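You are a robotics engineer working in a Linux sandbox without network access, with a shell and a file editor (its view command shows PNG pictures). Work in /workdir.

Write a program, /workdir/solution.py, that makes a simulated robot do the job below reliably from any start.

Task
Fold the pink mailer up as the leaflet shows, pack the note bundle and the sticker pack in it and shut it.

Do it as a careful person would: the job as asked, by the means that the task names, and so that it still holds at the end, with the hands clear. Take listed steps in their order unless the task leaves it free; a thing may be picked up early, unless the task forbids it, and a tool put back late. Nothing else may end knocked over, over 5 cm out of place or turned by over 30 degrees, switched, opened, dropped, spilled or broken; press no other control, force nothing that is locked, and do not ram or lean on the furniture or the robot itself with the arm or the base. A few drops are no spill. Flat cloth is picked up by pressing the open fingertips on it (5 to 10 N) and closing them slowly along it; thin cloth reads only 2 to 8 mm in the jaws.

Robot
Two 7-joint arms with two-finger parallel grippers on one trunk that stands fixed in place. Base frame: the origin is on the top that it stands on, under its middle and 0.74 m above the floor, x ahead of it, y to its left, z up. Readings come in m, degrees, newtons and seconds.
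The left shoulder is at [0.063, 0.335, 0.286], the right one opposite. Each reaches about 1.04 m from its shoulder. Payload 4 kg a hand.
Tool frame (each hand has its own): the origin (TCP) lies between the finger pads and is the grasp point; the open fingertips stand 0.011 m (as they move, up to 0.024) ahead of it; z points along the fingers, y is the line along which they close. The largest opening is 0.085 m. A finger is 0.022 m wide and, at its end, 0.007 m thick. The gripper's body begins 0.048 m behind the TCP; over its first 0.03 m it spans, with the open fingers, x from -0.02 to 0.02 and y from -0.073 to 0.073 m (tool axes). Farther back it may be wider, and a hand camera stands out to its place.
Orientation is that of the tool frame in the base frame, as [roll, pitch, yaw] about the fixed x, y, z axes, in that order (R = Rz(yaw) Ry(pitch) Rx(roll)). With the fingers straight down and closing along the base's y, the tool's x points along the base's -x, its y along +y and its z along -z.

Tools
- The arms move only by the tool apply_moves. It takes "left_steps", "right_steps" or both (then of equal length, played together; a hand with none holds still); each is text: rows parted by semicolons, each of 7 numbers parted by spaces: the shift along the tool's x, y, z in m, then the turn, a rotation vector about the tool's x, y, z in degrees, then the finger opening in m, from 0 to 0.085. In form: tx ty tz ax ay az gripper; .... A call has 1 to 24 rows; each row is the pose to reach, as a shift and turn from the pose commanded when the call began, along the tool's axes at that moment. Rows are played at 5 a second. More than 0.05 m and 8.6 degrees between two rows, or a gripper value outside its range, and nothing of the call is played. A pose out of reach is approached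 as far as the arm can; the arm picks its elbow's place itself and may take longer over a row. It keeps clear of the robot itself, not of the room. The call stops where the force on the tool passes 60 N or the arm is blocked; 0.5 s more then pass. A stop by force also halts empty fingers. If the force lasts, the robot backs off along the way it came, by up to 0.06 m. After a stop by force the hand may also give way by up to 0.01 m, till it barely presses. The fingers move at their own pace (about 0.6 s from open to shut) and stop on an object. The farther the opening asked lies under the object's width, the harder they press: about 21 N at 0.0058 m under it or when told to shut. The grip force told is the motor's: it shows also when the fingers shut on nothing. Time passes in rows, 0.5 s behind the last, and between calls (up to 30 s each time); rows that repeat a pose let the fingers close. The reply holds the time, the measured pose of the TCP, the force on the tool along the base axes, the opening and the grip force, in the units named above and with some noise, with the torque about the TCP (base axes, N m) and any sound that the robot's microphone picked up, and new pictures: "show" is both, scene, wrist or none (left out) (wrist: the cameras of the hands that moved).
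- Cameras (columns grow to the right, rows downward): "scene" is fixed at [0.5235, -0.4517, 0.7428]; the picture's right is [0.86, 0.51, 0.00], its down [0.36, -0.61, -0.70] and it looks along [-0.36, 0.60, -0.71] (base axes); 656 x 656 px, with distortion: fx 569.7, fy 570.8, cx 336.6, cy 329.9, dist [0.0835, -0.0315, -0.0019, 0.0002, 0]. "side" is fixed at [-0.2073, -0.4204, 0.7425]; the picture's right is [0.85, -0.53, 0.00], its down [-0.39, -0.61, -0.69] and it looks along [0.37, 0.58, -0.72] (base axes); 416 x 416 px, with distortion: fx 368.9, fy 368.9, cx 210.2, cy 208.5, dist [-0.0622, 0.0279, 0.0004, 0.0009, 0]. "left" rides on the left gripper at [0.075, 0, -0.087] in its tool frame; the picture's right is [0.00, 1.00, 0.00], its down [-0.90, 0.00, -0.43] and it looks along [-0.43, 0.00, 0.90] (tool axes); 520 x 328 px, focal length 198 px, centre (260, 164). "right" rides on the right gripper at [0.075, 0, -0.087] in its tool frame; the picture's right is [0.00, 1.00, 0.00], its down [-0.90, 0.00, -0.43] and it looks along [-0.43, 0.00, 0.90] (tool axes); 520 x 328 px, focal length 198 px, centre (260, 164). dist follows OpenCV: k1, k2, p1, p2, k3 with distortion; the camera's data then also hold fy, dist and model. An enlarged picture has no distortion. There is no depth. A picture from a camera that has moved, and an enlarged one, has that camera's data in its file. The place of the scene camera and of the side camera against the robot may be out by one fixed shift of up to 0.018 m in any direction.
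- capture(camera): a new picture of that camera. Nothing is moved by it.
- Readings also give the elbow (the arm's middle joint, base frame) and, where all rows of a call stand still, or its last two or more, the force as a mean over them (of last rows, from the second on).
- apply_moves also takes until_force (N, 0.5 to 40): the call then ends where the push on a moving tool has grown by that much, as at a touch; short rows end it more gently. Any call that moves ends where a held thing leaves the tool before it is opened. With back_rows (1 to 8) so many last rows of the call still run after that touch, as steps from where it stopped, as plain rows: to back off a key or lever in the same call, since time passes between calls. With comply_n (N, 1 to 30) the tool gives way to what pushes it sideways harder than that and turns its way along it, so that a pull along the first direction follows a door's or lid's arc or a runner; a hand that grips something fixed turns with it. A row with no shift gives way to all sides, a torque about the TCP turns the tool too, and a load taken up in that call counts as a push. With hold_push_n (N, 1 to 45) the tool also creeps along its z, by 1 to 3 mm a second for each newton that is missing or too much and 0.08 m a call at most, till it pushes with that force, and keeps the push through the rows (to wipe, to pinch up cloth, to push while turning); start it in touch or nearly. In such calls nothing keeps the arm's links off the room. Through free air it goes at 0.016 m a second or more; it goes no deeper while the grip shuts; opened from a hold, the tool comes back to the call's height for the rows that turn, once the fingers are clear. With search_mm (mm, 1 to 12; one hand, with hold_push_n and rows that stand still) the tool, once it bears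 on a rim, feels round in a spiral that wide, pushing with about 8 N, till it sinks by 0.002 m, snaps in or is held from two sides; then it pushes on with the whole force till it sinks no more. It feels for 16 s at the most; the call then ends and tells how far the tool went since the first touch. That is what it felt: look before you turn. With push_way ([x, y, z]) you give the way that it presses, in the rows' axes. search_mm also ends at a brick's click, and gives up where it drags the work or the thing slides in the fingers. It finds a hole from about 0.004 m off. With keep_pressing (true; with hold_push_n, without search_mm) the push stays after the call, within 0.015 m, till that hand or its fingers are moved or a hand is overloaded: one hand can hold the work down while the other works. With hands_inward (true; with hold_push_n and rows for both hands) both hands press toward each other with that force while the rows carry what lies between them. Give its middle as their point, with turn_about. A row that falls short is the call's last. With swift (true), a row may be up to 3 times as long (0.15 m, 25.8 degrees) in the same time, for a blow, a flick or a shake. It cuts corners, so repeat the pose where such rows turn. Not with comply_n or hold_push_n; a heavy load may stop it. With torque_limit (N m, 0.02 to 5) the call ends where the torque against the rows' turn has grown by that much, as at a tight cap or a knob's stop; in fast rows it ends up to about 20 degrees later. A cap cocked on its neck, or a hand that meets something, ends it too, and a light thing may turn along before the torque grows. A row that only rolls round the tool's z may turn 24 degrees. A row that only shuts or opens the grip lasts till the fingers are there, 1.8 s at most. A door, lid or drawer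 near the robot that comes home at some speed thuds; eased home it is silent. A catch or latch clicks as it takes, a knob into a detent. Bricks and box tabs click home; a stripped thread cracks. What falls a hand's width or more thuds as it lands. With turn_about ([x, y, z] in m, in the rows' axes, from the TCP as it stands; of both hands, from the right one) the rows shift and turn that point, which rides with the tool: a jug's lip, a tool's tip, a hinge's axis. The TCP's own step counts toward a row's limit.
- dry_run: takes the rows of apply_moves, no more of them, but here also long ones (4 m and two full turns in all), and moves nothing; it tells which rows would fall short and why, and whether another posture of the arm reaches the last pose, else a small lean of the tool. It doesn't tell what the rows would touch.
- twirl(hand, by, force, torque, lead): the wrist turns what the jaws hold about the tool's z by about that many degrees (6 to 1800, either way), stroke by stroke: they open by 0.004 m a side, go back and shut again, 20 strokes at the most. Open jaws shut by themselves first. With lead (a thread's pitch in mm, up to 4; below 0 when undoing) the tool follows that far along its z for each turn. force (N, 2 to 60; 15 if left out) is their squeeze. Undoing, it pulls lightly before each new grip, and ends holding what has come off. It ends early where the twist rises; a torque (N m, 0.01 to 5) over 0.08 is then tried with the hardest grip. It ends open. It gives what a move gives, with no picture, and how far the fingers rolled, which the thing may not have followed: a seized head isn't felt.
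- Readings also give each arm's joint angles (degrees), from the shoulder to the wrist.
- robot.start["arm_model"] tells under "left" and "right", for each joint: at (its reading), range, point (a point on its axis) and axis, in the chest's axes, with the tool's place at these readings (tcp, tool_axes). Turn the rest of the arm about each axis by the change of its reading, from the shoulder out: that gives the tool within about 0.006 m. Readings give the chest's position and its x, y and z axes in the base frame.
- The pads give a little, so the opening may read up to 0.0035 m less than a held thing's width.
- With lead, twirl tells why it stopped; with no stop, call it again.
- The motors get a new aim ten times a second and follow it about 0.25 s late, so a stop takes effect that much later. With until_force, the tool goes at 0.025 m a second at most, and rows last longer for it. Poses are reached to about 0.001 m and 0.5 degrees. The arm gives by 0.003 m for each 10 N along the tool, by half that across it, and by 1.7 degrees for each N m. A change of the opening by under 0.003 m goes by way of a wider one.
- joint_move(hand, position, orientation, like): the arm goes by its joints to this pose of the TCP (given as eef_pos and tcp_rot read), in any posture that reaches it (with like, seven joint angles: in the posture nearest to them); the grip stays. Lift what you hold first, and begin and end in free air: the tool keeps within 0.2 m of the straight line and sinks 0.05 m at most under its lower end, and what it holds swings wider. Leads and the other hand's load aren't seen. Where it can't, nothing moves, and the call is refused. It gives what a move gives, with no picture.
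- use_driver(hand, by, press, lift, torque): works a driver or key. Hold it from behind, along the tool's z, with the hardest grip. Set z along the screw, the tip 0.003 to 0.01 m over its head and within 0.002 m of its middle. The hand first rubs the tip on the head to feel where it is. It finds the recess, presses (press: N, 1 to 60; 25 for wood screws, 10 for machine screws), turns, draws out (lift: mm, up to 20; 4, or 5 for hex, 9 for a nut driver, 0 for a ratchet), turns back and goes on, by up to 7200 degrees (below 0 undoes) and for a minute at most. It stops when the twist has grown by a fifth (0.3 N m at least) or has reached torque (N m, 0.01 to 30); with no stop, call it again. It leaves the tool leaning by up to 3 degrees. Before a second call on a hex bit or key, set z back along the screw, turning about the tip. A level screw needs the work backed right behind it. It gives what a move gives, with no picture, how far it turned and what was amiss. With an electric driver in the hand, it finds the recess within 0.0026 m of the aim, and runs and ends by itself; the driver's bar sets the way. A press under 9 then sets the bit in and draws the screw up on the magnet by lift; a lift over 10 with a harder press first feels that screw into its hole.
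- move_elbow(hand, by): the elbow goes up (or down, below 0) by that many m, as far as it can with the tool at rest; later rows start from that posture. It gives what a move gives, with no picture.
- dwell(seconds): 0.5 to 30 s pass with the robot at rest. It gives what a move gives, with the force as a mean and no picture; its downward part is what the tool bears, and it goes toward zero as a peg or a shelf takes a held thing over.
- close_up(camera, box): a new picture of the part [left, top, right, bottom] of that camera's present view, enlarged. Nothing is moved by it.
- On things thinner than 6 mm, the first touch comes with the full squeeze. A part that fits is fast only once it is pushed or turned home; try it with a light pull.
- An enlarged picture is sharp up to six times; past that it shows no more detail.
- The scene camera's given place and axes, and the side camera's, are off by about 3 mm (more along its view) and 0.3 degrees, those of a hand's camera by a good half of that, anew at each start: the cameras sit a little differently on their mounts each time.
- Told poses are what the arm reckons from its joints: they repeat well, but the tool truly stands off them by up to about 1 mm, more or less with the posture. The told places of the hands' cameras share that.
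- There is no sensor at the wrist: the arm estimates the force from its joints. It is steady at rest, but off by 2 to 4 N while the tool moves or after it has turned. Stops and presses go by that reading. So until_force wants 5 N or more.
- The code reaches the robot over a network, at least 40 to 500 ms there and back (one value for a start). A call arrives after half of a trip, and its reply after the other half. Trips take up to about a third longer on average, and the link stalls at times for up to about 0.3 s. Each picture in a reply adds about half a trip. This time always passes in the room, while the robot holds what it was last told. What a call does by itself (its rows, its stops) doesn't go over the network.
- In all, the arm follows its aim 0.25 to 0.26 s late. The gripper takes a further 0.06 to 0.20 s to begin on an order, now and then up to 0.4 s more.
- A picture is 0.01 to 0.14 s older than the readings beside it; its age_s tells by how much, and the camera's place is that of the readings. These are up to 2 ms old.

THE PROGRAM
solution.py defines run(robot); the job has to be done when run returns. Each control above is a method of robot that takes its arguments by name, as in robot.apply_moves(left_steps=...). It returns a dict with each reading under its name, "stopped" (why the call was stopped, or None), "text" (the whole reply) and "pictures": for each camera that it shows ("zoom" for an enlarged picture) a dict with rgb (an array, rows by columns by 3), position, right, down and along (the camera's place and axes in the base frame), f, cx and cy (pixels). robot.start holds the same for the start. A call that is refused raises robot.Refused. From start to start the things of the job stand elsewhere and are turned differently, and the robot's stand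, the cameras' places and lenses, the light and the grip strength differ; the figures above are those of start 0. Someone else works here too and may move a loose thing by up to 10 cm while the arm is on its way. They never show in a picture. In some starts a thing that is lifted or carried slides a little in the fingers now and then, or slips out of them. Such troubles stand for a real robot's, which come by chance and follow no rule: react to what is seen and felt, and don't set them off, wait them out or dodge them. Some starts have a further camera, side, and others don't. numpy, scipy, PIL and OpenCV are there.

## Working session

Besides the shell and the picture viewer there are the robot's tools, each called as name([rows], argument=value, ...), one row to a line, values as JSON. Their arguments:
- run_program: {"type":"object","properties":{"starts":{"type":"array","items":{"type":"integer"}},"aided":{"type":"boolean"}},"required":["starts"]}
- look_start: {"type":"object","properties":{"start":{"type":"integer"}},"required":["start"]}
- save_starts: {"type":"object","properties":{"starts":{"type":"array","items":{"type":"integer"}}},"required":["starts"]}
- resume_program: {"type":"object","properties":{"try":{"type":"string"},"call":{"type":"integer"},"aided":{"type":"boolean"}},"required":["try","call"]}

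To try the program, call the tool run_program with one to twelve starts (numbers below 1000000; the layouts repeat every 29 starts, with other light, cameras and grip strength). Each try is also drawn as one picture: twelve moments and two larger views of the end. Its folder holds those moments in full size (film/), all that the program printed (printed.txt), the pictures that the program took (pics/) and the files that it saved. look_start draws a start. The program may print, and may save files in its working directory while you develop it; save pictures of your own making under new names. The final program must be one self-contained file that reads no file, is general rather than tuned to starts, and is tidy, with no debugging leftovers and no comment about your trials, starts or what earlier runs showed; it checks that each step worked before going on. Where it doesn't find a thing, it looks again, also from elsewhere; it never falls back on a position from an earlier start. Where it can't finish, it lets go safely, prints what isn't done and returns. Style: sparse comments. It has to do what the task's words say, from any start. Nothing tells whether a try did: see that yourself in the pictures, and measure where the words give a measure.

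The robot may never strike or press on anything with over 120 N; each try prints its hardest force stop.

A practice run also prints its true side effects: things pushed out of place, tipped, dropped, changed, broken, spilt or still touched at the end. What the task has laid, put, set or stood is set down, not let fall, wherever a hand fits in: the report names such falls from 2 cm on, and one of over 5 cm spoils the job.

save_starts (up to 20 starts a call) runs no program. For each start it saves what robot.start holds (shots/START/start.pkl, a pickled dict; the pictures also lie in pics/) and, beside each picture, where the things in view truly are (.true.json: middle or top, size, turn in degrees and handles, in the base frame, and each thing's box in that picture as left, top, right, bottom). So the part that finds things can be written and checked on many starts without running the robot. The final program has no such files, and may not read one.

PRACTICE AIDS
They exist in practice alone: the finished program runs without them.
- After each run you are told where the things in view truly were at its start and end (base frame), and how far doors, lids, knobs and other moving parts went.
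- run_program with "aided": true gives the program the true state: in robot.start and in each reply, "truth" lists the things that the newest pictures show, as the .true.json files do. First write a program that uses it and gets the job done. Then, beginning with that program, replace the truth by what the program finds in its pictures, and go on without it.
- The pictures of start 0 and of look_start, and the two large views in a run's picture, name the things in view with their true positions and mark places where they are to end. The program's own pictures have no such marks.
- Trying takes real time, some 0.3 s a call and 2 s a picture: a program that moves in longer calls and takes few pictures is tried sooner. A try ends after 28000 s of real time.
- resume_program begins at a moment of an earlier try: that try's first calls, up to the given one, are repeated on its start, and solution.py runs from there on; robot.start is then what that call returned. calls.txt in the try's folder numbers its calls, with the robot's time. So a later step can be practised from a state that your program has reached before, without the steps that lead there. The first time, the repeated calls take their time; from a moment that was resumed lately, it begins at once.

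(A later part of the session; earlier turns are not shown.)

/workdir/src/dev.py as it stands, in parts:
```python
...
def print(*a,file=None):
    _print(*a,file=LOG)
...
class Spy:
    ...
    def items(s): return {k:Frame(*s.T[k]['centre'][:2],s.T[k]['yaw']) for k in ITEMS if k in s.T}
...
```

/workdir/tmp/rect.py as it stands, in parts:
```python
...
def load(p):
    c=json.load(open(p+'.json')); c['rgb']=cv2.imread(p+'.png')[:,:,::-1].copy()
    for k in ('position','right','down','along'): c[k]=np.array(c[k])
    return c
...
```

```bash
cd /workdir && sed -n 178,217p runs/067_start85/calls.txt | cut -c1-110; cat tmp/t2.py; cat tmp/v5.py; cat src/dev.py
```

```text
178 369.7 s capture
179 369.9 s capture
180 375.4 s apply_moves
181 375.5 s capture
182 375.6 s capture
183 375.7 s capture
184 379.9 s apply_moves
185 383.2 s apply_moves
186 383.3 s capture
187 383.4 s capture
188 383.5 s capture
189 387.7 s apply_moves
190 387.8 s capture
191 387.9 s capture
192 388.0 s capture
193 392.3 s apply_moves
194 393.9 s apply_moves
195 396.2 s apply_moves
196 399.3 s apply_moves
197 399.4 s capture
198 399.5 s capture
199 399.6 s capture
200 405.4 s apply_moves
201 405.4 s capture
202 405.6 s capture
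203 405.6 s capture
204 409.3 s apply_moves
205 410.7 s apply_moves
206 412.9 s apply_moves
207 415.9 s apply_moves
208 415.9 s capture
209 416.0 s capture
210 416.1 s capture
211 423.3 s apply_moves
212 423.6 s capture
213 423.7 s capture
214 423.8 s capture
215 427.4 s apply_moves
216 429.2 s apply_moves
217 430.5 s apply_moves
exec(open('/workdir/tmp/vd.py').read())
o=[]
for a in sys.argv[1:]:
    run,c,k=a.split(':'); k=[n for n in ITEMS if n[0]==k][0]; r=rec(f'/workdir/runs/{run}/look{int(c):03d}.pkl')
    V=views_of(r,r['mounts']); t=Frame(*r.get('titems',r['items'])[k]); print(np.round(t,3))
    for v in V: o.append(draw(r,v,block_faces(np.array(ITEMS[k])*1.6,t),size=300,colour='blue'))
cv2.imwrite('m.png',np.vstack([np.hstack(o[i:i+3]) for i in range(0,len(o),3)]))
# replay the tracker on recorded looks (new-style records)
exec(open('/workdir/tmp/vd.py').read())
E=[]
for run in sys.argv[1:]:
    run,_,only=run.partition(':')
    for f in sorted(glob.glob(f'/workdir/runs/{run}/look*.pkl'))[2:]:
        if only and str(int(f[-7:-4])) not in only.split(','): continue
        r=rec(f); K=Tracker(); K.mounts=r['mounts']; K.frame=Frame(*r['frame']); K.angles=dict(r['angles']); K.before=dict(r['unsure']); K.locked=r['locked']; K.handled=r['handled']; K.packed=dict.fromkeys(r['packed']); K.items={k:Frame(*v) for k,v in r['items'].items()}
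        t0=time.time(); V=views_of(r,K.mounts); T=r['tangles']; ok=K.track(V,r['tag'][0]=='c')
        sp=support(V,mailer_model(K.frame,K.angles)); e=err(K.frame,r['tframe'])
        if r['tag'][0]=='i': E.append(e)
        A=' '.join('%s%s=%.0f(%.0f)'%('*'*(n in r['unsure']),short(n),K.angle(n),T[n]) for n in T if n[0]!='rim' and abs(K.angle(n)-T[n])>(20 if 'ear' in n[0] else 8) and (n in r['unsure'] or only))
        I=' '.join(k[0]+('' if k in K.packed or k in K.items and np.abs(err(K.items[k],r['titems'][k],180)).max()<5 else str(err(K.items[k],r['titems'][k],180).round()) if k in K.items else 'LOST') for k in ITEMS)
        if only or A or np.abs(e).max()>3 or sp<0.7 or not ok or '[' in I or 'LOST' in I: print(run[-2:],r['call'],r['tag'][0],'' if ok else 'UNSEEN',e.round(1),'%.2f'%sp,A,I,'%.0fs'%(time.time()-t0))
print(np.mean(E,0),np.std(E,0))
np.set_printoptions(precision=4,suppress=True,linewidth=200)
import pickle
N0=0; FINE=0
LOG=open('log.txt','w')
def log(*a):
    print(*a,file=LOG); LOG.flush()
_print=print
def print(*a,file=None):
    _print(*a,file=LOG)
NAMES={'front wall':'front','back wall':'back','lid':'lid','tuck flap':'flap'}
for _s,_w in ((1,'right'),(-1,'left')):
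    for _a,_b in (('front ear','front ear'),('back ear','back ear'),('lid wing','wing'),('outer wall','outer'),('wall top','rim'),('inner wall','inner')): NAMES[_w+' '+_a]=(_b,_s)
def short(k): return k if isinstance(k,str) else ''.join(w[0] for w in k[0].split())+'-+'[k[1]>0]
class Spy:
    def __init__(s,robot):
        s.r=robot; s.start=robot.start; s.Refused=robot.Refused; s.T={}; s.pics={}; s.n=0; s.cams=dict(robot.start.get('pictures') or {}); s.note(robot.start)
    def note(s,r):
        s.now={t['name'].replace('pink mailer ',''):t for t in r.get('truth',[])}; s.T.update(s.now); return r
    def __getattr__(s,k):
        def f(**kw):
            r=s.note(getattr(s.r,k)(**kw)); s.n+=1
            if k=='capture': s.pics.update(r['pictures'])
            if k=='apply_moves':
                extra=[l for l in r['text'].split('\n') if l and not l.startswith(('left_','right_','chest','time_s','left joints allow','right joints allow','stops so far'))]
                if extra: log('   >>',s.n,extra)
            return r
        return f
    def frame(s):
        t=s.T['pink mailer']; f=Frame(*t['centre'][:2],t['yaw']); ang=s.angles(); pl=placements(ang); A=[(0,0)]; B=[t['centre'][:2]]
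        for n,t in s.now.items():
            if n in NAMES and 'ear' not in n and 'wing' not in n:
                p=PANELS[NAMES[n]]
                if p.parent=='base' or abs(pl[p.parent][0][2,2]-1)<1e-3 and t['pivot'][2]<0.004: A.append(np.array(p.outward)*p.hinge*MM); B.append(t['pivot'][:2])
        if len(A)<3: return f
        A=np.array(A)@[1,1j]; B=np.array(B)@[1,1j]; r=((B-B.mean())*np.conj(A-A.mean())).sum(); r/=abs(r); c=B.mean()-r*A.mean()
        return Frame(c.real,c.imag,np.degrees(np.angle(r)))
    def items(s): return {k:Frame(*s.T[k]['centre'][:2],s.T[k]['yaw']) for k in ITEMS if k in s.T}
    def angles(s): return {NAMES[n]:t['now'] for n,t in s.T.items() if n in NAMES}
class DevJob(Job):
    def __init__(s,robot):
        s.spy=Spy(robot); super().__init__(s.spy); s.cam='scene'
    def zoom(s,cam,at,size):
        if cam in HANDS:
            p,R,_=s.arms.measured(cam); A=R@CAMERA_AXES; c=dict(position=p+R@CAMERA_AT,right=A[:,0],down=A[:,1],along=A[:,2],f=197.8,cx=260,cy=164); W,H=520,328
        else:
            if cam not in s.spy.cams: s.spy.cams[cam]=s.spy.capture(camera=cam)['pictures'][cam]
            c=s.spy.cams[cam]; H,W=c['rgb'].shape[:2]
        d=np.array(at)-c['position']; z=d@c['along']; u=c['f']*(d@c['right'])/z+c['cx']; v=c['f']*(d@c['down'])/z+c['cy']; r=c['f']*size/z
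        s.spy.close_up(camera=cam,box=[int(max(0,u-r)),int(max(0,v-r)),int(min(W,u+r)),int(min(H,v+r))])
    def truth(s):
        s.frame=s.spy.frame(); s.angles={k:v for k,v in s.spy.angles().items() if abs(v)>3}; s.items=s.spy.items()
        for side in (1,-1):
            if s.angle(('outer',side))>80: s.locked.update(side_wall(side))
        for k,p in list(s.items.items()):
            q=s.frame.local((p.x,p.y,0))
            if abs(q[0])<80 and abs(q[1])<50: s.packed[k]=Frame(*q[:2],p.yaw-s.frame.yaw); del s.items[k]
    def views(s):
        s.spy.pics={}; V=super().views(); s.call=s.spy.n+N0-3
        rec=dict(tag='/'.join(f.function for f in __import__('inspect').stack(0)[1:5]),call=s.call,frame=s.frame and tuple(s.frame),angles=dict(s.angles),unsure=dict(s.before),locked=set(s.locked),handled=s.handled,packed=list(s.packed),mounts=s.mounts,items={k:tuple(v) for k,v in s.items.items()},hands={h:tuple(s.arms.measured(h)) for h in HANDS},pics={k:dict(c,rgb=cv2.imencode('.png',c['rgb'])[1]) for k,c in s.spy.pics.items()})
        if s.spy.T: rec.update(T=dict(s.spy.T),tframe=tuple(s.spy.frame()),tangles=s.spy.angles(),titems={k:tuple(v) for k,v in s.spy.items().items()})
        pickle.dump(rec,open('look%03d.pkl'%s.call,'wb')); return V
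    def track(s,V,**k):
        b=dict(s.before); ok=super().track(V,**k); sp=support(V,mailer_model(s.frame,s.angles))
        if not s.spy.T:
            log(s.call,'SEE',ok,np.round(s.frame,3),'%.2f'%sp,*['%s=%.0f'%(short(n),s.angle(n)) for n in b],s.missing()); return ok
        T=s.spy.angles(); t=s.spy.frame(); TI=s.spy.items()
        E=lambda f,t,m=360: np.r_[t.local((f.x,f.y,0))[:2],(f.yaw-t.yaw+m/2)%m-m/2]
        I=' '.join(k[0]+('in' if k in s.packed else str(E(s.items[k],TI[k],180).round().astype(int)) if k in s.items else 'LOST')+('(tilt%s)'%s.spy.T[k]['tilt'] if s.spy.T.get(k,{}).get('tilt',0)>3 else '') for k in ITEMS)
        log(s.call,'SEE' if ok else 'UNSEEN','(%.0f %.0f %.0f)'%(t.x*1e3,t.y*1e3,t.yaw),E(s.frame,t).round(1),'%.2f'%sp,*['%s%s=%.0f(%.0f)'%('*'*(n in b),short(n),s.angle(n),T[n]) for n in T if abs(s.angle(n)-T[n])>(20 if 'ear' in n[0] else 7) or n in b and n in('lid','flap')],I if I!=getattr(s,'lastI',0) else ''); s.lastI=I
        return ok
    def attempt(s,what,*a):
        log('==',what,'t%.0f'%s.arms.reading['time_s']); super().attempt(what,*a)
    def check(s,tag,pic=0,at=(0,30,60),size=0.17):
        if not s.spy.T: return
        if pic: s.zoom(s.cam if pic==1 else pic,s.spy.frame().at(at),size)
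        f=s.spy.frame(); a=s.arms; HIDE=lambda n,t: abs(t.get('now',0))<1.5 or (abs(t['now']-90)<6.5 and any(w in n for w in ('ear','outer','inner','wall top'))); m=s.spy.T['pink mailer']
        log(s.spy.n+N0,tag,'t%.0f'%a.reading['time_s'],*[f"{h[0]}{np.round(f.local(a.measured(h).tip)).astype(int)} F{np.round(a.force(h)@rot(Z,f.yaw)).astype(int)} w{a.reading[h+'_width']*1000:.1f}" for h in HANDS],'(%.0f %.0f %.1f z%.0f t%s)'%(f.x*1000,f.y*1000,f.yaw,m['centre'][2]*1000,m['tilt']),' '.join(('%s=%.1f' if FINE else '%s=%.0f')%(short(NAMES.get(n,n)),t['now']) for n,t in sorted(s.spy.now.items()) if not HIDE(n,t)))
    def joints(s): log('   J',*[np.round(s.arms.reading[h+'_joint angles']).astype(int) for h in HANDS])
    def travel(s,goals,*a,**k):
        super().travel(goals,*a,**k)
def run(robot):
    import traceback
    try: main(DevJob(robot))
    except Exception: log(traceback.format_exc()[-900:])
def A(j,s=1,tag=''):
    a=j.spy.angles(); f=j.spy.frame(); h=HANDS[s<0]; m=j.arms.measured(h)
    log(j.spy.n+N0,tag,f.local(m.tip).round().astype(int),'w%.0f'%(m.width*1e3),'g%.0f'%j.arms.reading[h+'_finger_force'],(j.arms.force(h)@rot(Z,f.yaw)).round().astype(int),' '.join('%s=%.0f'%(short(k),a[k]) for k in ['front','back']+[(n,s) for n in ('front ear','back ear','outer','rim','inner')]),'(%.1f %.1f %.1f)'%(f.x*1e3,f.y*1e3,f.yaw))
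def B(j,h,keys,tag=''):
    a=j.spy.angles(); f=j.spy.frame(); m=j.arms.measured(h)
    log(j.spy.n+N0,tag,f.local(m.tip).round(1),(j.arms.force(h)@rot(Z,f.yaw)).round().astype(int),' '.join('%s=%.0f'%(short(k),a[k]) for k in keys),'(%.1f %.1f %.1f)'%(f.x*1e3,f.y*1e3,f.yaw))
def resume(j):
    for c in ('left','right','scene'): j.spy.capture(camera=c)
    j.truth()
def TAB(j,s=1,tag=''):
    a=j.spy.angles(); f=j.spy.frame(); h=HANDS[s<0]; m=j.arms.measured(h); t=on_panel(placements(a)['inner',s],(s*203.2,0))
    log(j.spy.n+N0,tag,f.local(m.tip).round(1),'w%.1f'%(m.width*1e3),(j.arms.force(h)@rot(Z,f.yaw)).round().astype(int),' '.join('%s=%.1f'%(short(k),a.get(k,-1)) for k in ['front','back']+[(n,s) for n in ('front ear','back ear','outer','rim','inner')]),'tab %.1f %.2f'%(abs(t[0]),t[2]),'(%.1f %.1f %.1f)'%(f.x*1e3,f.y*1e3,f.yaw))
```

```bash
cd /workdir/tmp && python t2.py 067_start85:189:n 067_start85:200:n 067_start85:211:n && python - <<'E'
import pickle,numpy as np
for c in (176,180,185,189,196,200,207,211):
    r=pickle.load(open(f'/workdir/runs/067_start85/look{c:03d}.pkl','rb'))
    print(c,np.round(r['titems']['note bundle'],4),np.round(r['items'].get('note bundle',[0]),4), np.round(r['hands']['right'][0],3), np.round(r['hands']['right'][1][:,2],2),np.round(r['hands']['right'][1][:,0],2))
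print({k:(np.round(v['centre'],3).tolist(),v.get('size')) for k,v in r['T'].items() if 'centre' in v and 'size' in v})
E
```

```text
[  0.17  -0.38 -90.  ]
[  0.16  -0.38 -93.  ]
[  0.16  -0.38 -95.  ]
176 [  0.216  -0.354 -99.   ] [ 0.2152 -0.3535 80.6438] [ 0.28  -0.15   0.221] [ 0.  0. -1.] [-0.01 -1.   -0.  ]
180 [  0.169  -0.381 -90.   ] [ 0.2152 -0.3535 80.6438] [ 0.271 -0.52   0.271] [-0. -0. -1.] [ 0.77 -0.64  0.  ]
185 [  0.169  -0.381 -90.   ] [ 0.1683 -0.3802 88.8065] [ 0.279 -0.15   0.22 ] [ 0.   -0.01 -1.  ] [ 0.   -1.    0.01]
189 [  0.169  -0.381 -90.   ] [ 0.1683 -0.3802 88.8065] [ 0.179 -0.416  0.072] [-0.13  0.51 -0.85] [-0.06 -0.86 -0.5 ]
196 [  0.163  -0.379 -93.   ] [ 0.1697 -0.3805 89.5765] [ 0.28  -0.149  0.221] [-0. -0. -1.] [ 0. -1.  0.]
200 [  0.163  -0.379 -93.   ] [ 0.1609 -0.3776 87.0889] [ 0.168 -0.415  0.073] [-0.12  0.5  -0.85] [-0.09 -0.86 -0.5 ]
207 [  0.157  -0.378 -95.   ] [ 0.1634 -0.3788 86.8625] [ 0.28  -0.15   0.221] [ 0.  0. -1.] [ 0. -1. -0.]
211 [  0.157  -0.378 -95.   ] [ 0.1554 -0.3763 85.2246] [ 0.161 -0.412  0.073] [-0.1   0.51 -0.85] [0.11 0.86 0.5 ]
{'pink mailer': ([0.222, 0.002, 0.001], [0.171, 0.112, 0.002]), 'note bundle': ([0.157, -0.378, 0.009], [0.086, 0.049, 0.017]), 'sticker pack': ([0.161, -0.259, 0.009], [0.06, 0.044, 0.017]), 'slotted wall': ([0.172, -0.545, 0.044], [0.073, 0.004, 0.075]), 'plywood wall': ([0.058, -0.545, 0.044], [0.073, 0.004, 0.075]), 'post box base': ([0.065, -0.73, 0.01], [0.124, 0.124, 0.02])}
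```

View /workdir/tmp/m.png

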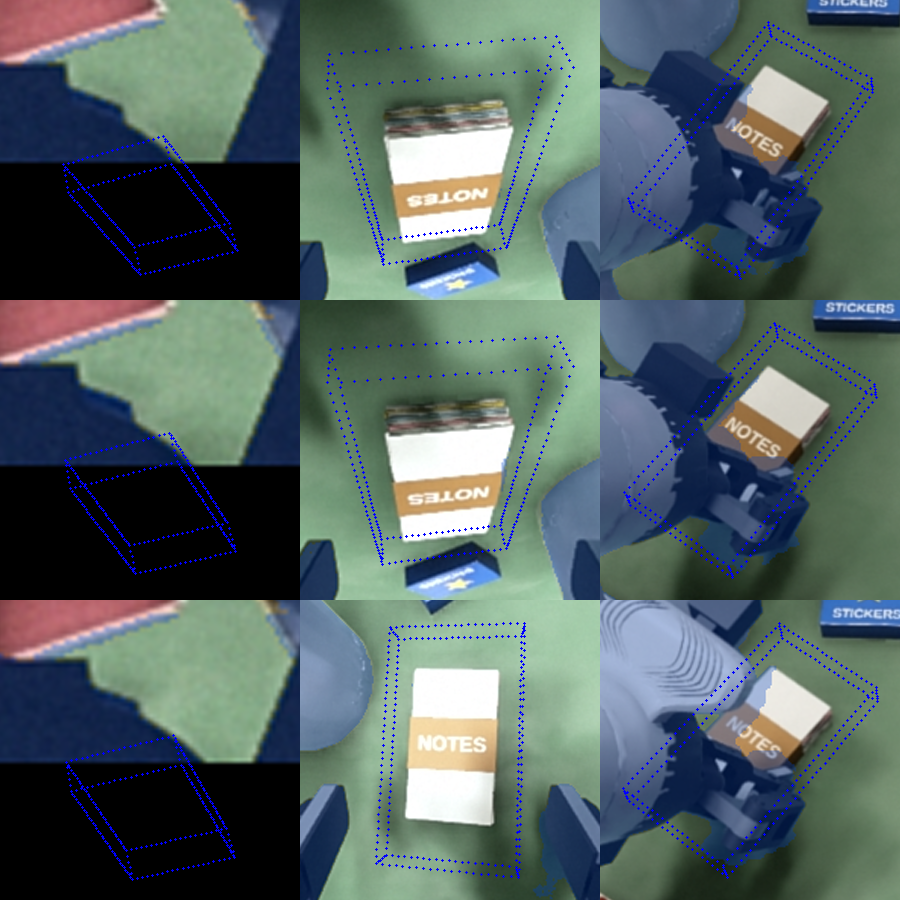

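```bash
cd /workdir && cat src/65_choose.py src/20_body.py
```

```text
# ---------------------------------------------------------------- choosing hands and places

def best_of(choices):
    choices = list(choices)
    if not choices:
        raise Trouble('no hand has room for it')
    return max(choices, key=lambda choice: choice[0])


def choose_front_wall(frame):
    """The hand that lifts the front wall, the other one's hold on the base, and the lifting paths."""
    wall = np.vstack([card_balls(frame, {'front': a}, ['front']) for a in (110, 125, 142, 160)])
    pushes = []
    for hand, across, sideways, outward in product(HANDS, (-25, 25, -55, 55), (0, -10, 10, -20, 20), (30, 15, 0)):
        paths = front_wall_paths(frame, across, sideways, outward)
        key = [paths[0], *paths[3][::3]]
        cost = abs(sideways) / 50 + abs(across) / 200 - outward / 200 + 3 * sprawl(key)
        pushes.append((comfort(hand, key) - cost, hand, across, paths, key))
    best = (-np.inf,)
    for merit, hand, across, paths, key in sorted(pushes, key=lambda push: -push[0]):
        pusher = np.vstack([arm_balls(hand, pose) for pose in key])
        for x, azimuth, lx, ly in product((0.3, 1), range(0, 360, 30), (0, -15, 15), (0, 10, 20, 30)):
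            lean = np.hypot(lx, ly)
            if merit + 1 - lean / 100 > best[0]:
                hold = frame.pose((x * across, 24, THICK + 6 * sin(lean)), azimuth, (lx, ly))
                balls = arm_balls(OTHER[hand], hold)
                ease = min(comfort(OTHER[hand], [hold]), gap(balls, pusher) / 0.04, gap(balls, wall) / 0.008)
                crossing = max(0, SIGN[hand] * (hold.backed(200).p[1] - key[-1].backed(200).p[1]))
                best = best_of([best, (merit + ease - lean / 100 - 5 * crossing, hand, hold, paths)])
    return best[1:]


def choose_carry(frames):
    """The hand that leads the blank through these frames by its front wall, and its path."""
    grips = []
    for hand, x, azimuth, lean in product(HANDS, (-30, 30, -60, 60), (0, 180), (0, -12, 12, -24, 24)):
        path = [frame.pose((x, -56.8, 26), azimuth, (lean, 0)) for frame in frames]
        grips.append((comfort(hand, [path[0].opened(36)] + path[::2]) - abs(lean) / 100 - abs(x) / 500, hand, path))
    return best_of(grips)[1:]


def sweep(frame, angles):
    """Balls that cover the table wherever the blank and the fingers have yet to pass."""
    balls = []
    fingers = [WORK_SPOT.at([(side * x, y, 10) for side in (1, -1) for x, y in ((215, 0), (160, 100), (125, -90))])]
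    if angles.get('front', 0) < RAISED:
        fingers.append((frame if frame.yaw > -40 else FRONT_SPOT).at([(x, -130, 10) for x in (-55, 0, 55)]))
    if angles.get('back', 0) < RAISED:
        fingers.append(BACK_SPOT.at([(0, 285, 10)]))
        balls, frame = [card_balls(at, {})[::2] for at in glide(frame, BACK_SPOT, FLAT_LANE)], BACK_SPOT
    balls += [card_balls(at, {'back': 90, 'front': 90})[::2] for at in glide(frame, WORK_SPOT, RAISED_LANE)]
    return np.vstack(balls + [np.c_[points, np.full(len(points), 0.018)] for points in fingers])


def grasps(name, place, turns, targets, around):
    """Ways to move an item, best first; the hand may be turned against it by any of turns.

    A target is a place, the lean across it, its floor's height, what stands around it and a cost.
    """
    def ease(hand, pose, near):
        opened = pose.opened(pose.width / MM + 24)
        return min(comfort(hand, [opened, opened.backed(50)]), gap(hand_balls(opened), near) / 0.012,
                   gap(arm_balls(hand, pose), waiting[hand][-1][1]) / 0.03) - 3 * sprawl([opened])

    waiting = {hand: [(spot[OTHER[hand]], arm_balls(OTHER[hand], spot[OTHER[hand]])) for spot in (AWAY, FAR)] for hand in HANDS}
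    ways = []
    for hand, along, turn in product(HANDS, (0, 12, -12, 21, -21, 30, -30), turns):
        width = ITEMS[name][turn % 180 == 0]
        picks = [(item_grip(place.within(0, 0, turn), width, along, across), abs(across) / 25) for across in (0, -5, 5, -9, 9)]
        merit, pick = best_of((ease(hand, pose, around) - cost - abs(along) / 100, pose) for pose, cost in picks)
        best = (-1.0,)
        for target, across, floor, near, cost in targets if merit > -1 and width < 65 else ():
            if 1 - cost > best[0]:
                put = item_grip(target.within(0, 0, turn % 180), width, along, across, floor)
                best = best_of([best, (ease(hand, put, near) - cost - rows_between(pick, put, 1) / 200, put)])
        if len(best) > 1:
            ways.append((merit + best[0] + min(merit, best[0]) - width / 100, hand, width, pick, best[1]))
    for _, hand, width, pick, put in sorted(ways, key=lambda way: -way[0]):
        arm = np.vstack([arm_balls(hand, pose) for pose in (pick.raised(50), put.raised(50))])
        yield Grasp(hand, width, pick, put, best_of((min(gap(arm, balls), 0.05), pose) for pose, balls in waiting[hand])[1])
# ---------------------------------------------------------------- the robot's body

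UPPER_ARM, FOREARM, WRIST = 0.4208, 0.3143, 0.3095
SHOULDER = {hand: np.array([0.06, 0.33 * SIGN[hand], 0.2857]) for hand in HANDS}
CAMERA_AT = np.array([0.075, 0.0, -0.087])
CAMERA_AXES = np.array([[0, 1, 0], [-0.902, 0, -0.431], [-0.431, 0, 0.902]]).T
HAND_BALLS = MM * np.array([
    [0, 20, -72, 22], [0, -20, -72, 22], [0, 0, -125, 42], [0, 0, -165, 46], [0, 0, -210, 46], [0, 0, -260, 48],
    [0, 0, -310, 60], [-40, 0, -95, 20], [-40, 0, -112, 20], [81, 0, -100, 23], [52, 0, -110, 14],
    [58, 27, -154, 25], [58, -27, -154, 25], [58, 0, -154, 25]])


def chain(a, b, radius, count):
    return np.c_[np.linspace(a, b, count), np.full(count, radius)]


POST = np.vstack([chain([0, 0, 0.02], [0, 0, 0.06], 0.052, 3), chain([0, 0, 0.12], [-0.16, 0, 0.6], 0.025, 16)]
                 + [chain([-0.08, y, 0.108], [0.058, y, 0.108], 0.019, 8) for y in (-0.017, 0.017)])


def posture(hand, pose):
    """The elbow's place, the last joint's angle and the margin (degrees) left to the elbow's and wrist's limits."""
    w = pose.p - WRIST * pose.R[:, 2] - SHOULDER[hand]
    d = np.clip(np.linalg.norm(w), 0.15, UPPER_ARM + FOREARM - 0.001)
    n = unit(w)
    along = (UPPER_ARM ** 2 - FOREARM ** 2 + d * d) / (2 * d)
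    elbow = along * n + np.sqrt(UPPER_ARM ** 2 - along ** 2) * unit(Z - n * n[2] + 1e-9)
    fore = unit(n * d - elbow)
    bend = np.degrees(np.arccos(fore @ elbow / UPPER_ARM))
    flex = np.degrees(np.arccos(np.clip(fore @ pose.R[:, 2], -1, 1)))
    roll = SIGN[hand] * -heading(pose.R.T @ fore)
    return elbow + SHOULDER[hand], roll, min(144 - bend, bend - 25, 115 - flex, flex - 12)


def carried(balls, pose):
    return np.c_[balls[:, :3] @ pose.R.T + pose.p, balls[:, 3]]


def hand_balls(pose):
    half, tip = pose.width / 2, tip_ahead(pose.width)
    pivot = np.array([0, half + 0.018, tip - 0.053, 0.015])
    knuckle = np.array([0, 0.046 + 0.2 * half, -0.062 - 0.35 * half, 0.019])
    finger = np.array([[0, half + 0.001, tip - 0.011, 0.011], [0, half + 0.002, tip - 0.029, 0.012],
                       pivot, (pivot + knuckle) / 2, knuckle])
    return carried(np.vstack([finger, finger * [1, -1, 1, 1], HAND_BALLS]), pose)


def moving_balls(hand, pose):
    return np.vstack([hand_balls(pose), chain(pose.p - WRIST * pose.R[:, 2], posture(hand, pose)[0], 0.055, 7)])


def pedestal(hand):
    return chain(SHOULDER[hand] * [1, 1, 0], SHOULDER[hand], 0.062, 9)


def arm_balls(hand, pose):
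    return np.vstack([moving_balls(hand, pose), chain(SHOULDER[hand], posture(hand, pose)[0], 0.065, 8)])


FIXTURES = np.vstack([POST, pedestal('left'), pedestal('right')])


def gap(a, b):
    if not len(a) or not len(b):
        return 1.0
    return float((cdist(a[:, :3], b[:, :3]) - a[:, 3:] - b[:, 3]).min())


def comfort(hand, path):
    """Above 0 where a hand can follow these poses clear of its limits and the robot; 1 is ample."""
    _, rolls, margins = zip(*(posture(hand, pose) for pose in path))
    rolls = np.degrees(np.unwrap(np.radians(rolls)))
    room = min(gap(hand_balls(pose), FIXTURES) for pose in path)
    return min(min(margins) / 8, (168 - np.abs(rolls).max()) / 25, (room - 0.004) / 0.025, 1.0)


def sprawl(path):
    """How far the hand strays low down beyond the cleared part of the table, where other things may stand."""
    balls = np.vstack([hand_balls(pose) for pose in path])
    x, y, z, r = balls[balls[:, 2] - balls[:, 3] < 0.27].T
    return float(np.max([x + r - 0.40 - 0.3 * z, -0.07 - x + r, np.abs(y) + r - 0.39 - 2 * np.maximum(z - r - 0.13, 0)],
                        initial=0.0))
```

```bash
cd /workdir && cat src/60_paths.py src/10_math.py; cat exp/l1.py
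```

```text
# ---------------------------------------------------------------- finger paths

FRONT_SPOT = Frame(0.185, 0.07, -31)
BACK_SPOT = Frame(0.196, 0.07, -15)
WORK_SPOT = Frame(0.225, 0.0, 90)
FLAT_LANE = [Frame(0.115, -0.02, -75), Frame(0.13, 0.02, -52), Frame(0.205, 0.055, 0), Frame(0.21, 0.02, 60)]
RAISED_LANE = [Frame(0.2, 0.085, 25), Frame(0.25, 0.07, 62)]
PAD = 11
WALL_REST = 90
RAISED = 58


def nudge(frame, outward, across, away, z, lean=0, sideways=0):
    """Shut fingers whose inner tip edge stands so far away along outward, leaning outward and sideways."""
    out = np.array(outward, float)
    side = np.abs(out[::-1])
    tip = out * (away + PAD * cos(lean)) + side * across
    return frame.pose((*tip, z - PAD * sin(lean) + 6.5 * abs(sin(sideways))), heading(out), out * lean + side * sideways)


def edge_lift(finger, hinge, length, top=50):
    """Press on the cut edge of a flat panel and carry it up by friction; then drop back under the raised edge."""
    edge, radius = hinge + length, length - 8
    lift = [finger(edge + 5, -1.5)] + [finger(hinge + radius, -1.5)] * 3
    lift += [finger(hinge + radius * cos(a), radius * sin(a) - 1) for a in (5, *range(10, top + 1, 10))]
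    return finger(edge + 7, 12), lift, [finger(edge + 5, 40), finger(edge + 5, 1.5), finger(edge - 4, 1.5)]


def front_wall_paths(frame, across, sideways, outward):
    def finger(away, z, lean=0):
        return nudge(frame, (0, -1), across, away, z, lean, sideways)

    def at(a):
        radius = np.interp(a, (28, 68), (50, 42))
        return finger(56 + radius * cos(a), radius * sin(a), outward * min(1, a / 90))

    fold = [at(a) for a in range(28, 149, 10)]
    return (*edge_lift(finger, 56, 56.3), fold, [at(a) for a in (145, 130, 115, 105, 97, 90, 80, 70)] + [finger(85, 75, 20)])


def back_wall_paths(frame):
    """Raising the lid by its end gives the back wall enough of a set for the finger to get behind it."""
    def finger(away, z, lean=0):
        return nudge(frame, (0, 1), 0, away, z, lean, 10 + lean / 5)

    def at(a, radius=42):
        return finger(57 + radius * cos(a), radius * sin(a), 35)

    ready, lift, under = edge_lift(finger, 222.4, 50)
    scoop = [finger(262, 12, 10), finger(256, 28, 22), finger(240, 55, 35)]
    scoop += [at(a, np.interp(a, (30, 40, 100), (160, 153, 165))) for a in range(30, 101, 10)]
    # Back down along the same arc, or the hand would catch on the flap's edge.
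    behind = [at(a, 165) for a in range(85, 9, -15)]
    fold = [at(a) for a in range(40, 141, 10)] + [finger(20, 19.5, 30)]
    return ready, lift, under + scoop, behind + fold, [at(a) for a in (138, 125, 110, 95, 80)] + [at(32, 86), at(28, 128)]


def front_ear_paths(frame, side):
    def finger(x, y):
        return frame.pose((side * x, -y, 9), -90, (side * 20, -12))

    fold = [finger(*v) for v in ((124, 64), (122, 48), (115, 33), (105, 23), (93, 17), (80, 14), (67, 15), (58, 19), (50, 27))]
    return finger(122, 92), fold, [finger(x, 25) for x in (65, 100)] + [finger(125, 10)]


def back_ear_paths(frame, side):
    """The hand leans out of the way of the lid's wing and meets the ear low down, so that the wall stays up."""
    def finger(x, y, outward, forward):
        return frame.pose((side * x, y, 3.6 + PAD * sin(outward) + 6.5 * sin(forward)), 90 - side * 90,
                          (side * outward, -forward))

    behind = [finger(*v) for v in ((150, 20, 22, 22), (160, 60, 25, 33), (158, 100, 25, 38), (134, 100, 25, 37))]
    fold = [finger(*v) for v in ((134, 80, 25, 33), (134, 62, 25, 31), (131, 48, 24, 29), (124, 36, 22, 26), (114, 27, 19, 23),
                                 (104, 21, 15, 21), (94, 18, 12, 20), (80, 17, 11, 18), (66, 20, 11, 17), (57, 26, 11, 15),
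                                 (52, 33, 11, 15))]
    return behind, fold, [finger(x, 25, 11, 15) for x in (80, 102)] + [finger(125, 20, 11, 15)]


def squaring_path(frame, side):
    """Dab both ears in; then stroke down their sloping top edges, which draws the back and front walls upright."""
    dabs = [(118, -22, 70), (118, -22, 30), (84, -22, 30), (102, -22, 30), (116, 20, 30), (84, 24, 30), (102, 24, 30), (102, 30, 68)]
    strokes = [(86, y, z) for y, z in ((30, 68), (30, 57.5), (-2, 38.5), (-2, 60), (-30, 70), (-30, 59.5), (2, 40.5), (2, 75))]
    return [frame.pose((side * x, y, z), 90 - side * 90, (0, -12)) for x, y, z in dabs + strokes]


def astride(frame, side, x, z, width, lean=0, bow=46):
    """Fingers across a side wall, the outer one's lowest corner at x, z; the wrist leans outward and bows forward."""
    R = rot(Y, side * lean) @ upright(-90, (0, -bow))
    tip = (side * (x - width / 2 * cos(lean)), 23, z + width / 2 * sin(lean)) - PAD * R[:, 0]
    return frame.pose(tip, *azimuth_and_lean(R), width)


def side_wall_paths(frame, side):
    """The leading fingertip rolls the inner wall up and over; the other one comes down outside the outer wall.

    That one must keep the wall just short of upright: leaning in, it turns the ears under the inner wall, which jams.
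    """
    def finger(away, z):
        return nudge(frame, (side, 0), 0, away, z, 0, -16)

    def rolling(outer, slope, reach, lean=20, width=0):
        x = 85.7 + 61.9 * cos(outer) + reach * cos(slope) + 7.3 * sin(slope)
        z = 0.8 + 61.9 * sin(outer) + reach * sin(slope) - 7.3 * cos(slope)
        x, z = x + 6 * cos(lean) - 6.5 * sin(lean), max(z - 2 - 6 * sin(lean) - 6.5 * cos(lean), 4)
        return astride(frame, side, x + width * cos(lean), z - width * sin(lean), width, lean, 25)

    ready, lift, under = edge_lift(finger, 146, 55.7, 60)
    roll = [rolling(*v) for v in ((6, 42, 47), (15, 62, 42), (30, 90, 41), (42, 115, 41, 26, 16), (54, 137, 40, 32, 36),
                                  (68, 157, 36, 36, 50))]
    over = [astride(frame, side, *v) for v in ((99, 44, 40, 32, 25), (94, 45, 32, 27, 25), (88.5, 47, 32, 24, 25),
                                               (88, 47, 32, 10, 25), (88, 45, 32), (88, 24, 32), (90, 20, 24), (90, 16, 16))]
    return ready, lift, [under[0], rolling(0, 25, 78), rolling(0, 13, 71), rolling(0, 25, 50)], roll, over


def latch_paths(frame, side):
    """Astride the double wall and bowing far forward, the hand bears on its top with the palm; tried in a few ways."""
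    presses = [[astride(frame, side, x, z, width) for z in (14, -6)] for x, width in ((87.2, 7), (85.3, 3.8), (88.5, 7), (85, 7))]
    return presses, [astride(frame, side, 90.5, z, 14) for z in (21, 72)]


def base_hold(frame, side):
    return frame.pose((-side * 48, -3, THICK), 90 + side * 90, (-side * 10, -9))


def ear_hold_path(frame, side):
    """A fingertip on the far back ear keeps the back wall upright, so that the near ear lies low under the fold."""
    return [frame.pose((-side * x, y, z), 90 + side * 90, (-side * 6, -12))
            for x, y, z in ((52, -3, 70), (84, 32, 70), (84, 32, 57), (84, 18, 47))]


def glide(a, b, lane):
    """Frames from a to b, by way of those in the lane whose turn lies between theirs."""
    vias = [frame for frame in lane if min(a.yaw, b.yaw) + 8 < frame.yaw < max(a.yaw, b.yaw) - 8]
    stops = [a, *sorted(vias, key=lambda frame: abs(frame.yaw - a.yaw)), b]
    return [Frame(*v) for p, q in zip(stops, stops[1:]) for v in np.linspace(p, q, 6, endpoint=False)] + [b]


def peg(hand, frame, play=0):
    """Shut fingers that stand on the table in an inside corner of the flat blank, leaning over it to spare the elbow."""
    x, y, least = {'left': (-86 - play, 229 + play, 4), 'right': (112 + 1.7 * play, 118 + play / 2, 11)}[hand]
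    for lean in range(least, 36):
        pose = frame.pose((x, y, PAD * sin(lean) - 2.4), 90 - 90 * SIGN[hand], (SIGN[hand] * lean, 0))
        if np.linalg.norm(pose.backed(WRIST / MM).p - SHOULDER[hand]) > 0.27:
            break
    return pose


class Grasp(NamedTuple):
    hand: str
    width: float
    pick: Pose
    put: Pose
    wait: Pose


def item_grip(place, width, along, across, floor=0):
    """Fingers at two sides of an item, with the wrist leaning along and across them."""
    z = floor + 3 + PAD * abs(sin(along)) + max(1.5, width / 2 * abs(sin(across)))
    return place.pose((0, 0, z), 0, (along, across), width)


def wing_grip(frame, side, gape, wing, width, lean=None):
    """Fingers astride a wing from above; gape is the lid's angle from shut."""
    R, t = placements({'back': WALL_REST, 'lid': 180 - WALL_REST - gape, ('wing', side): wing})['wing', side]
    tip = on_panel((R, t), (side * (77.5 + 29), 112.9 + 71)) + Y * max(0, gape - 82) / 4
    return frame.pose(tip, 90 - side * (90 + wing), (0, gape - 90 if lean is None else lean), width)


def rim_hold(frame):
    return frame.pose((92, 0, 58), 0, (6, -12))


def lid_fingers(frame, front_tip, width):
    return frame.pose((-25, *(front_tip + width / 2 * np.array([cos(10), sin(10)]))), 180, (0, -10), width)


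def on_flap(frame, gape, flap, reach, width):
    """Open fingers over the lid, the front one so far down the flap's outer face."""
    slope = gape - flap
    clear = 0.8 + 6.5 * max(0, sin(slope + 10))
    return lid_fingers(frame, (56 - 109.5 * cos(gape) - reach * cos(slope) + clear * sin(slope),
                               57.7 + 109.5 * sin(gape) + reach * sin(slope) + clear * cos(slope)), width)


def lid_paths(frame):
    return [on_flap(frame, gape, 0, -14, 70) for gape in (60, 52, 45)], [on_flap(frame, gape, 0, -14, 70) for gape in (35, 24, 12, 1)]


def flap_crease_paths(frame, edge_z):
    """A push on the flap's free edge buckles the lid at the flap's crease."""
    def finger(away, z):
        return nudge(frame, (0, -1), -10, away, z, 0, -14)

    z = edge_z - 13
    return finger(116, 75), [finger(108, z), finger(88, z), finger(68, max(z / 2 + 30, 60)), finger(46, 60)], [finger(75, 62), finger(105, 75)]


def tuck_paths(frame, gape, flap):
    """The front fingertip folds the flap under; the rear one brings the lid down and then strokes it shut."""
    fold = [on_flap(frame, *v) for v in ((gape, flap, 34, 70), (gape / 2 + 15, 78, 33, 64), (31, 96, 30, 56),
                                         (30, 115, 26, 50), (24, 114, 25, 50), (18, 108, 23, 50))]
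    return fold, [lid_fingers(frame, tip, 56) for tip in ((-72, 59), (-88, 50), (-90, 47))]


import re
from contextlib import suppress
from copy import copy
from functools import partial
from itertools import permutations, product
from typing import NamedTuple

import cv2
import numpy as np
from scipy.spatial.distance import cdist
from scipy.spatial.transform import Rotation

HANDS = ('left', 'right')
OTHER = {'left': 'right', 'right': 'left'}
SIGN = {'left': 1, 'right': -1}
X, Y, Z = np.eye(3)
MM = 0.001


class Trouble(Exception):
    """An attempt at a step went wrong."""


class OutOfReach(Trouble):
    """A hand cannot get to where it is wanted."""


class Stuck(Exception):
    """The job cannot go on."""


def unit(v):
    v = np.asarray(v, float)
    return v / np.linalg.norm(v)


def cos(deg):
    return np.cos(np.radians(deg))


def sin(deg):
    return np.sin(np.radians(deg))


def wrap(deg):
    return (np.asarray(deg) + 180) % 360 - 180


def heading(v):
    return float(np.degrees(np.arctan2(v[1], v[0])))


def rot(axis, deg):
    x, y, z = unit(axis)
    k = np.array([[0, -z, y], [z, 0, -x], [-y, x, 0]])
    return np.eye(3) + sin(deg) * k + (1 - cos(deg)) * k @ k


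def upright(azimuth, lean=(0, 0)):
    """Tool axes with the fingers down, the camera toward azimuth and the wrist leaning by so many degrees in x, y."""
    c, s = cos(azimuth), sin(azimuth)
    R = np.array([[c, s, 0], [s, -c, 0], [0, 0, -1.0]])
    angle = np.hypot(*lean)
    return rot([-lean[1], lean[0], 0], angle) @ R if angle > 1e-6 else R


def azimuth_and_lean(R):
    up = -R[:, 2]
    lean = up[:2] / (np.hypot(*up[:2]) + 1e-12) * np.degrees(np.arccos(np.clip(up[2], -1, 1)))
    return -heading(upright(0, lean).T @ R[:, 0]), lean


def tip_ahead(width):
    """How far the fingertips stand ahead of the TCP at this opening."""
    return float(np.sqrt(0.0571 ** 2 - (width / 2 - 0.0053) ** 2) - 0.0326)


class Pose(NamedTuple):
    p: np.ndarray
    R: np.ndarray
    width: float

    @property
    def tip(self):
        return self.p + self.R[:, 2] * tip_ahead(self.width)

    def shifted(self, by):
        return self._replace(p=self.p + by)

    def raised(self, mm):
        return self.shifted(Z * mm * MM)

    def backed(self, mm):
        return self.shifted(-self.R[:, 2] * mm * MM)

    def opened(self, mm):
        return self._replace(width=mm * MM)

    def pressing(self, newtons):
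        """The aim at which the arm's give makes it press straight down with this force."""
        return self.shifted(self.R @ (np.array([0.15, 0.15, 0.3]) * MM * (self.R.T @ -Z) * newtons))


class Frame(NamedTuple):
    """A place on the table. Points in it are given in mm."""
    x: float
    y: float
    yaw: float

    def at(self, points):
        return np.asarray(points, float) * MM @ rot(Z, self.yaw).T + [self.x, self.y, 0]

    def local(self, points):
        return (np.asarray(points) - [self.x, self.y, 0]) @ rot(Z, self.yaw) / MM

    def within(self, x, y, yaw):
        return Frame(*self.at((x, y, 0))[:2], self.yaw + yaw)

    def offset(self, other, radius=150):
        """How far, in mm, points at this radius may lie from their places in the other frame."""
        return np.hypot(self.x - other.x, self.y - other.y) / MM + radius * np.radians(abs(wrap(self.yaw - other.yaw)))

    def pose(self, tip, azimuth, lean=(0, 0), width=0):
        R = rot(Z, self.yaw) @ upright(azimuth, lean)
        return Pose(self.at(tip) - R[:, 2] * tip_ahead(width * MM), R, width * MM)


TABLE = Frame(0, 0, 0)


N0=140; FINE=1
def main(j):
    resume(j); arms=j.arms; f=Frame(0.2245,0.0015,90.2); side=1; hand='left'
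    f=Frame(0.2232,0.0014,90.1); TAB(j,1,'start')
    arms.move({hand:astride(f,side,86.8,14,7)},step=8,hold=3); TAB(j,1,'poised')
    for z in (-2,-4,-6,-8,-10):
        arms.move({hand:astride(f,side,86.8,z,7)},step=4,hold=1); TAB(j,1,z)
        if arms.clicks>=2: break
```

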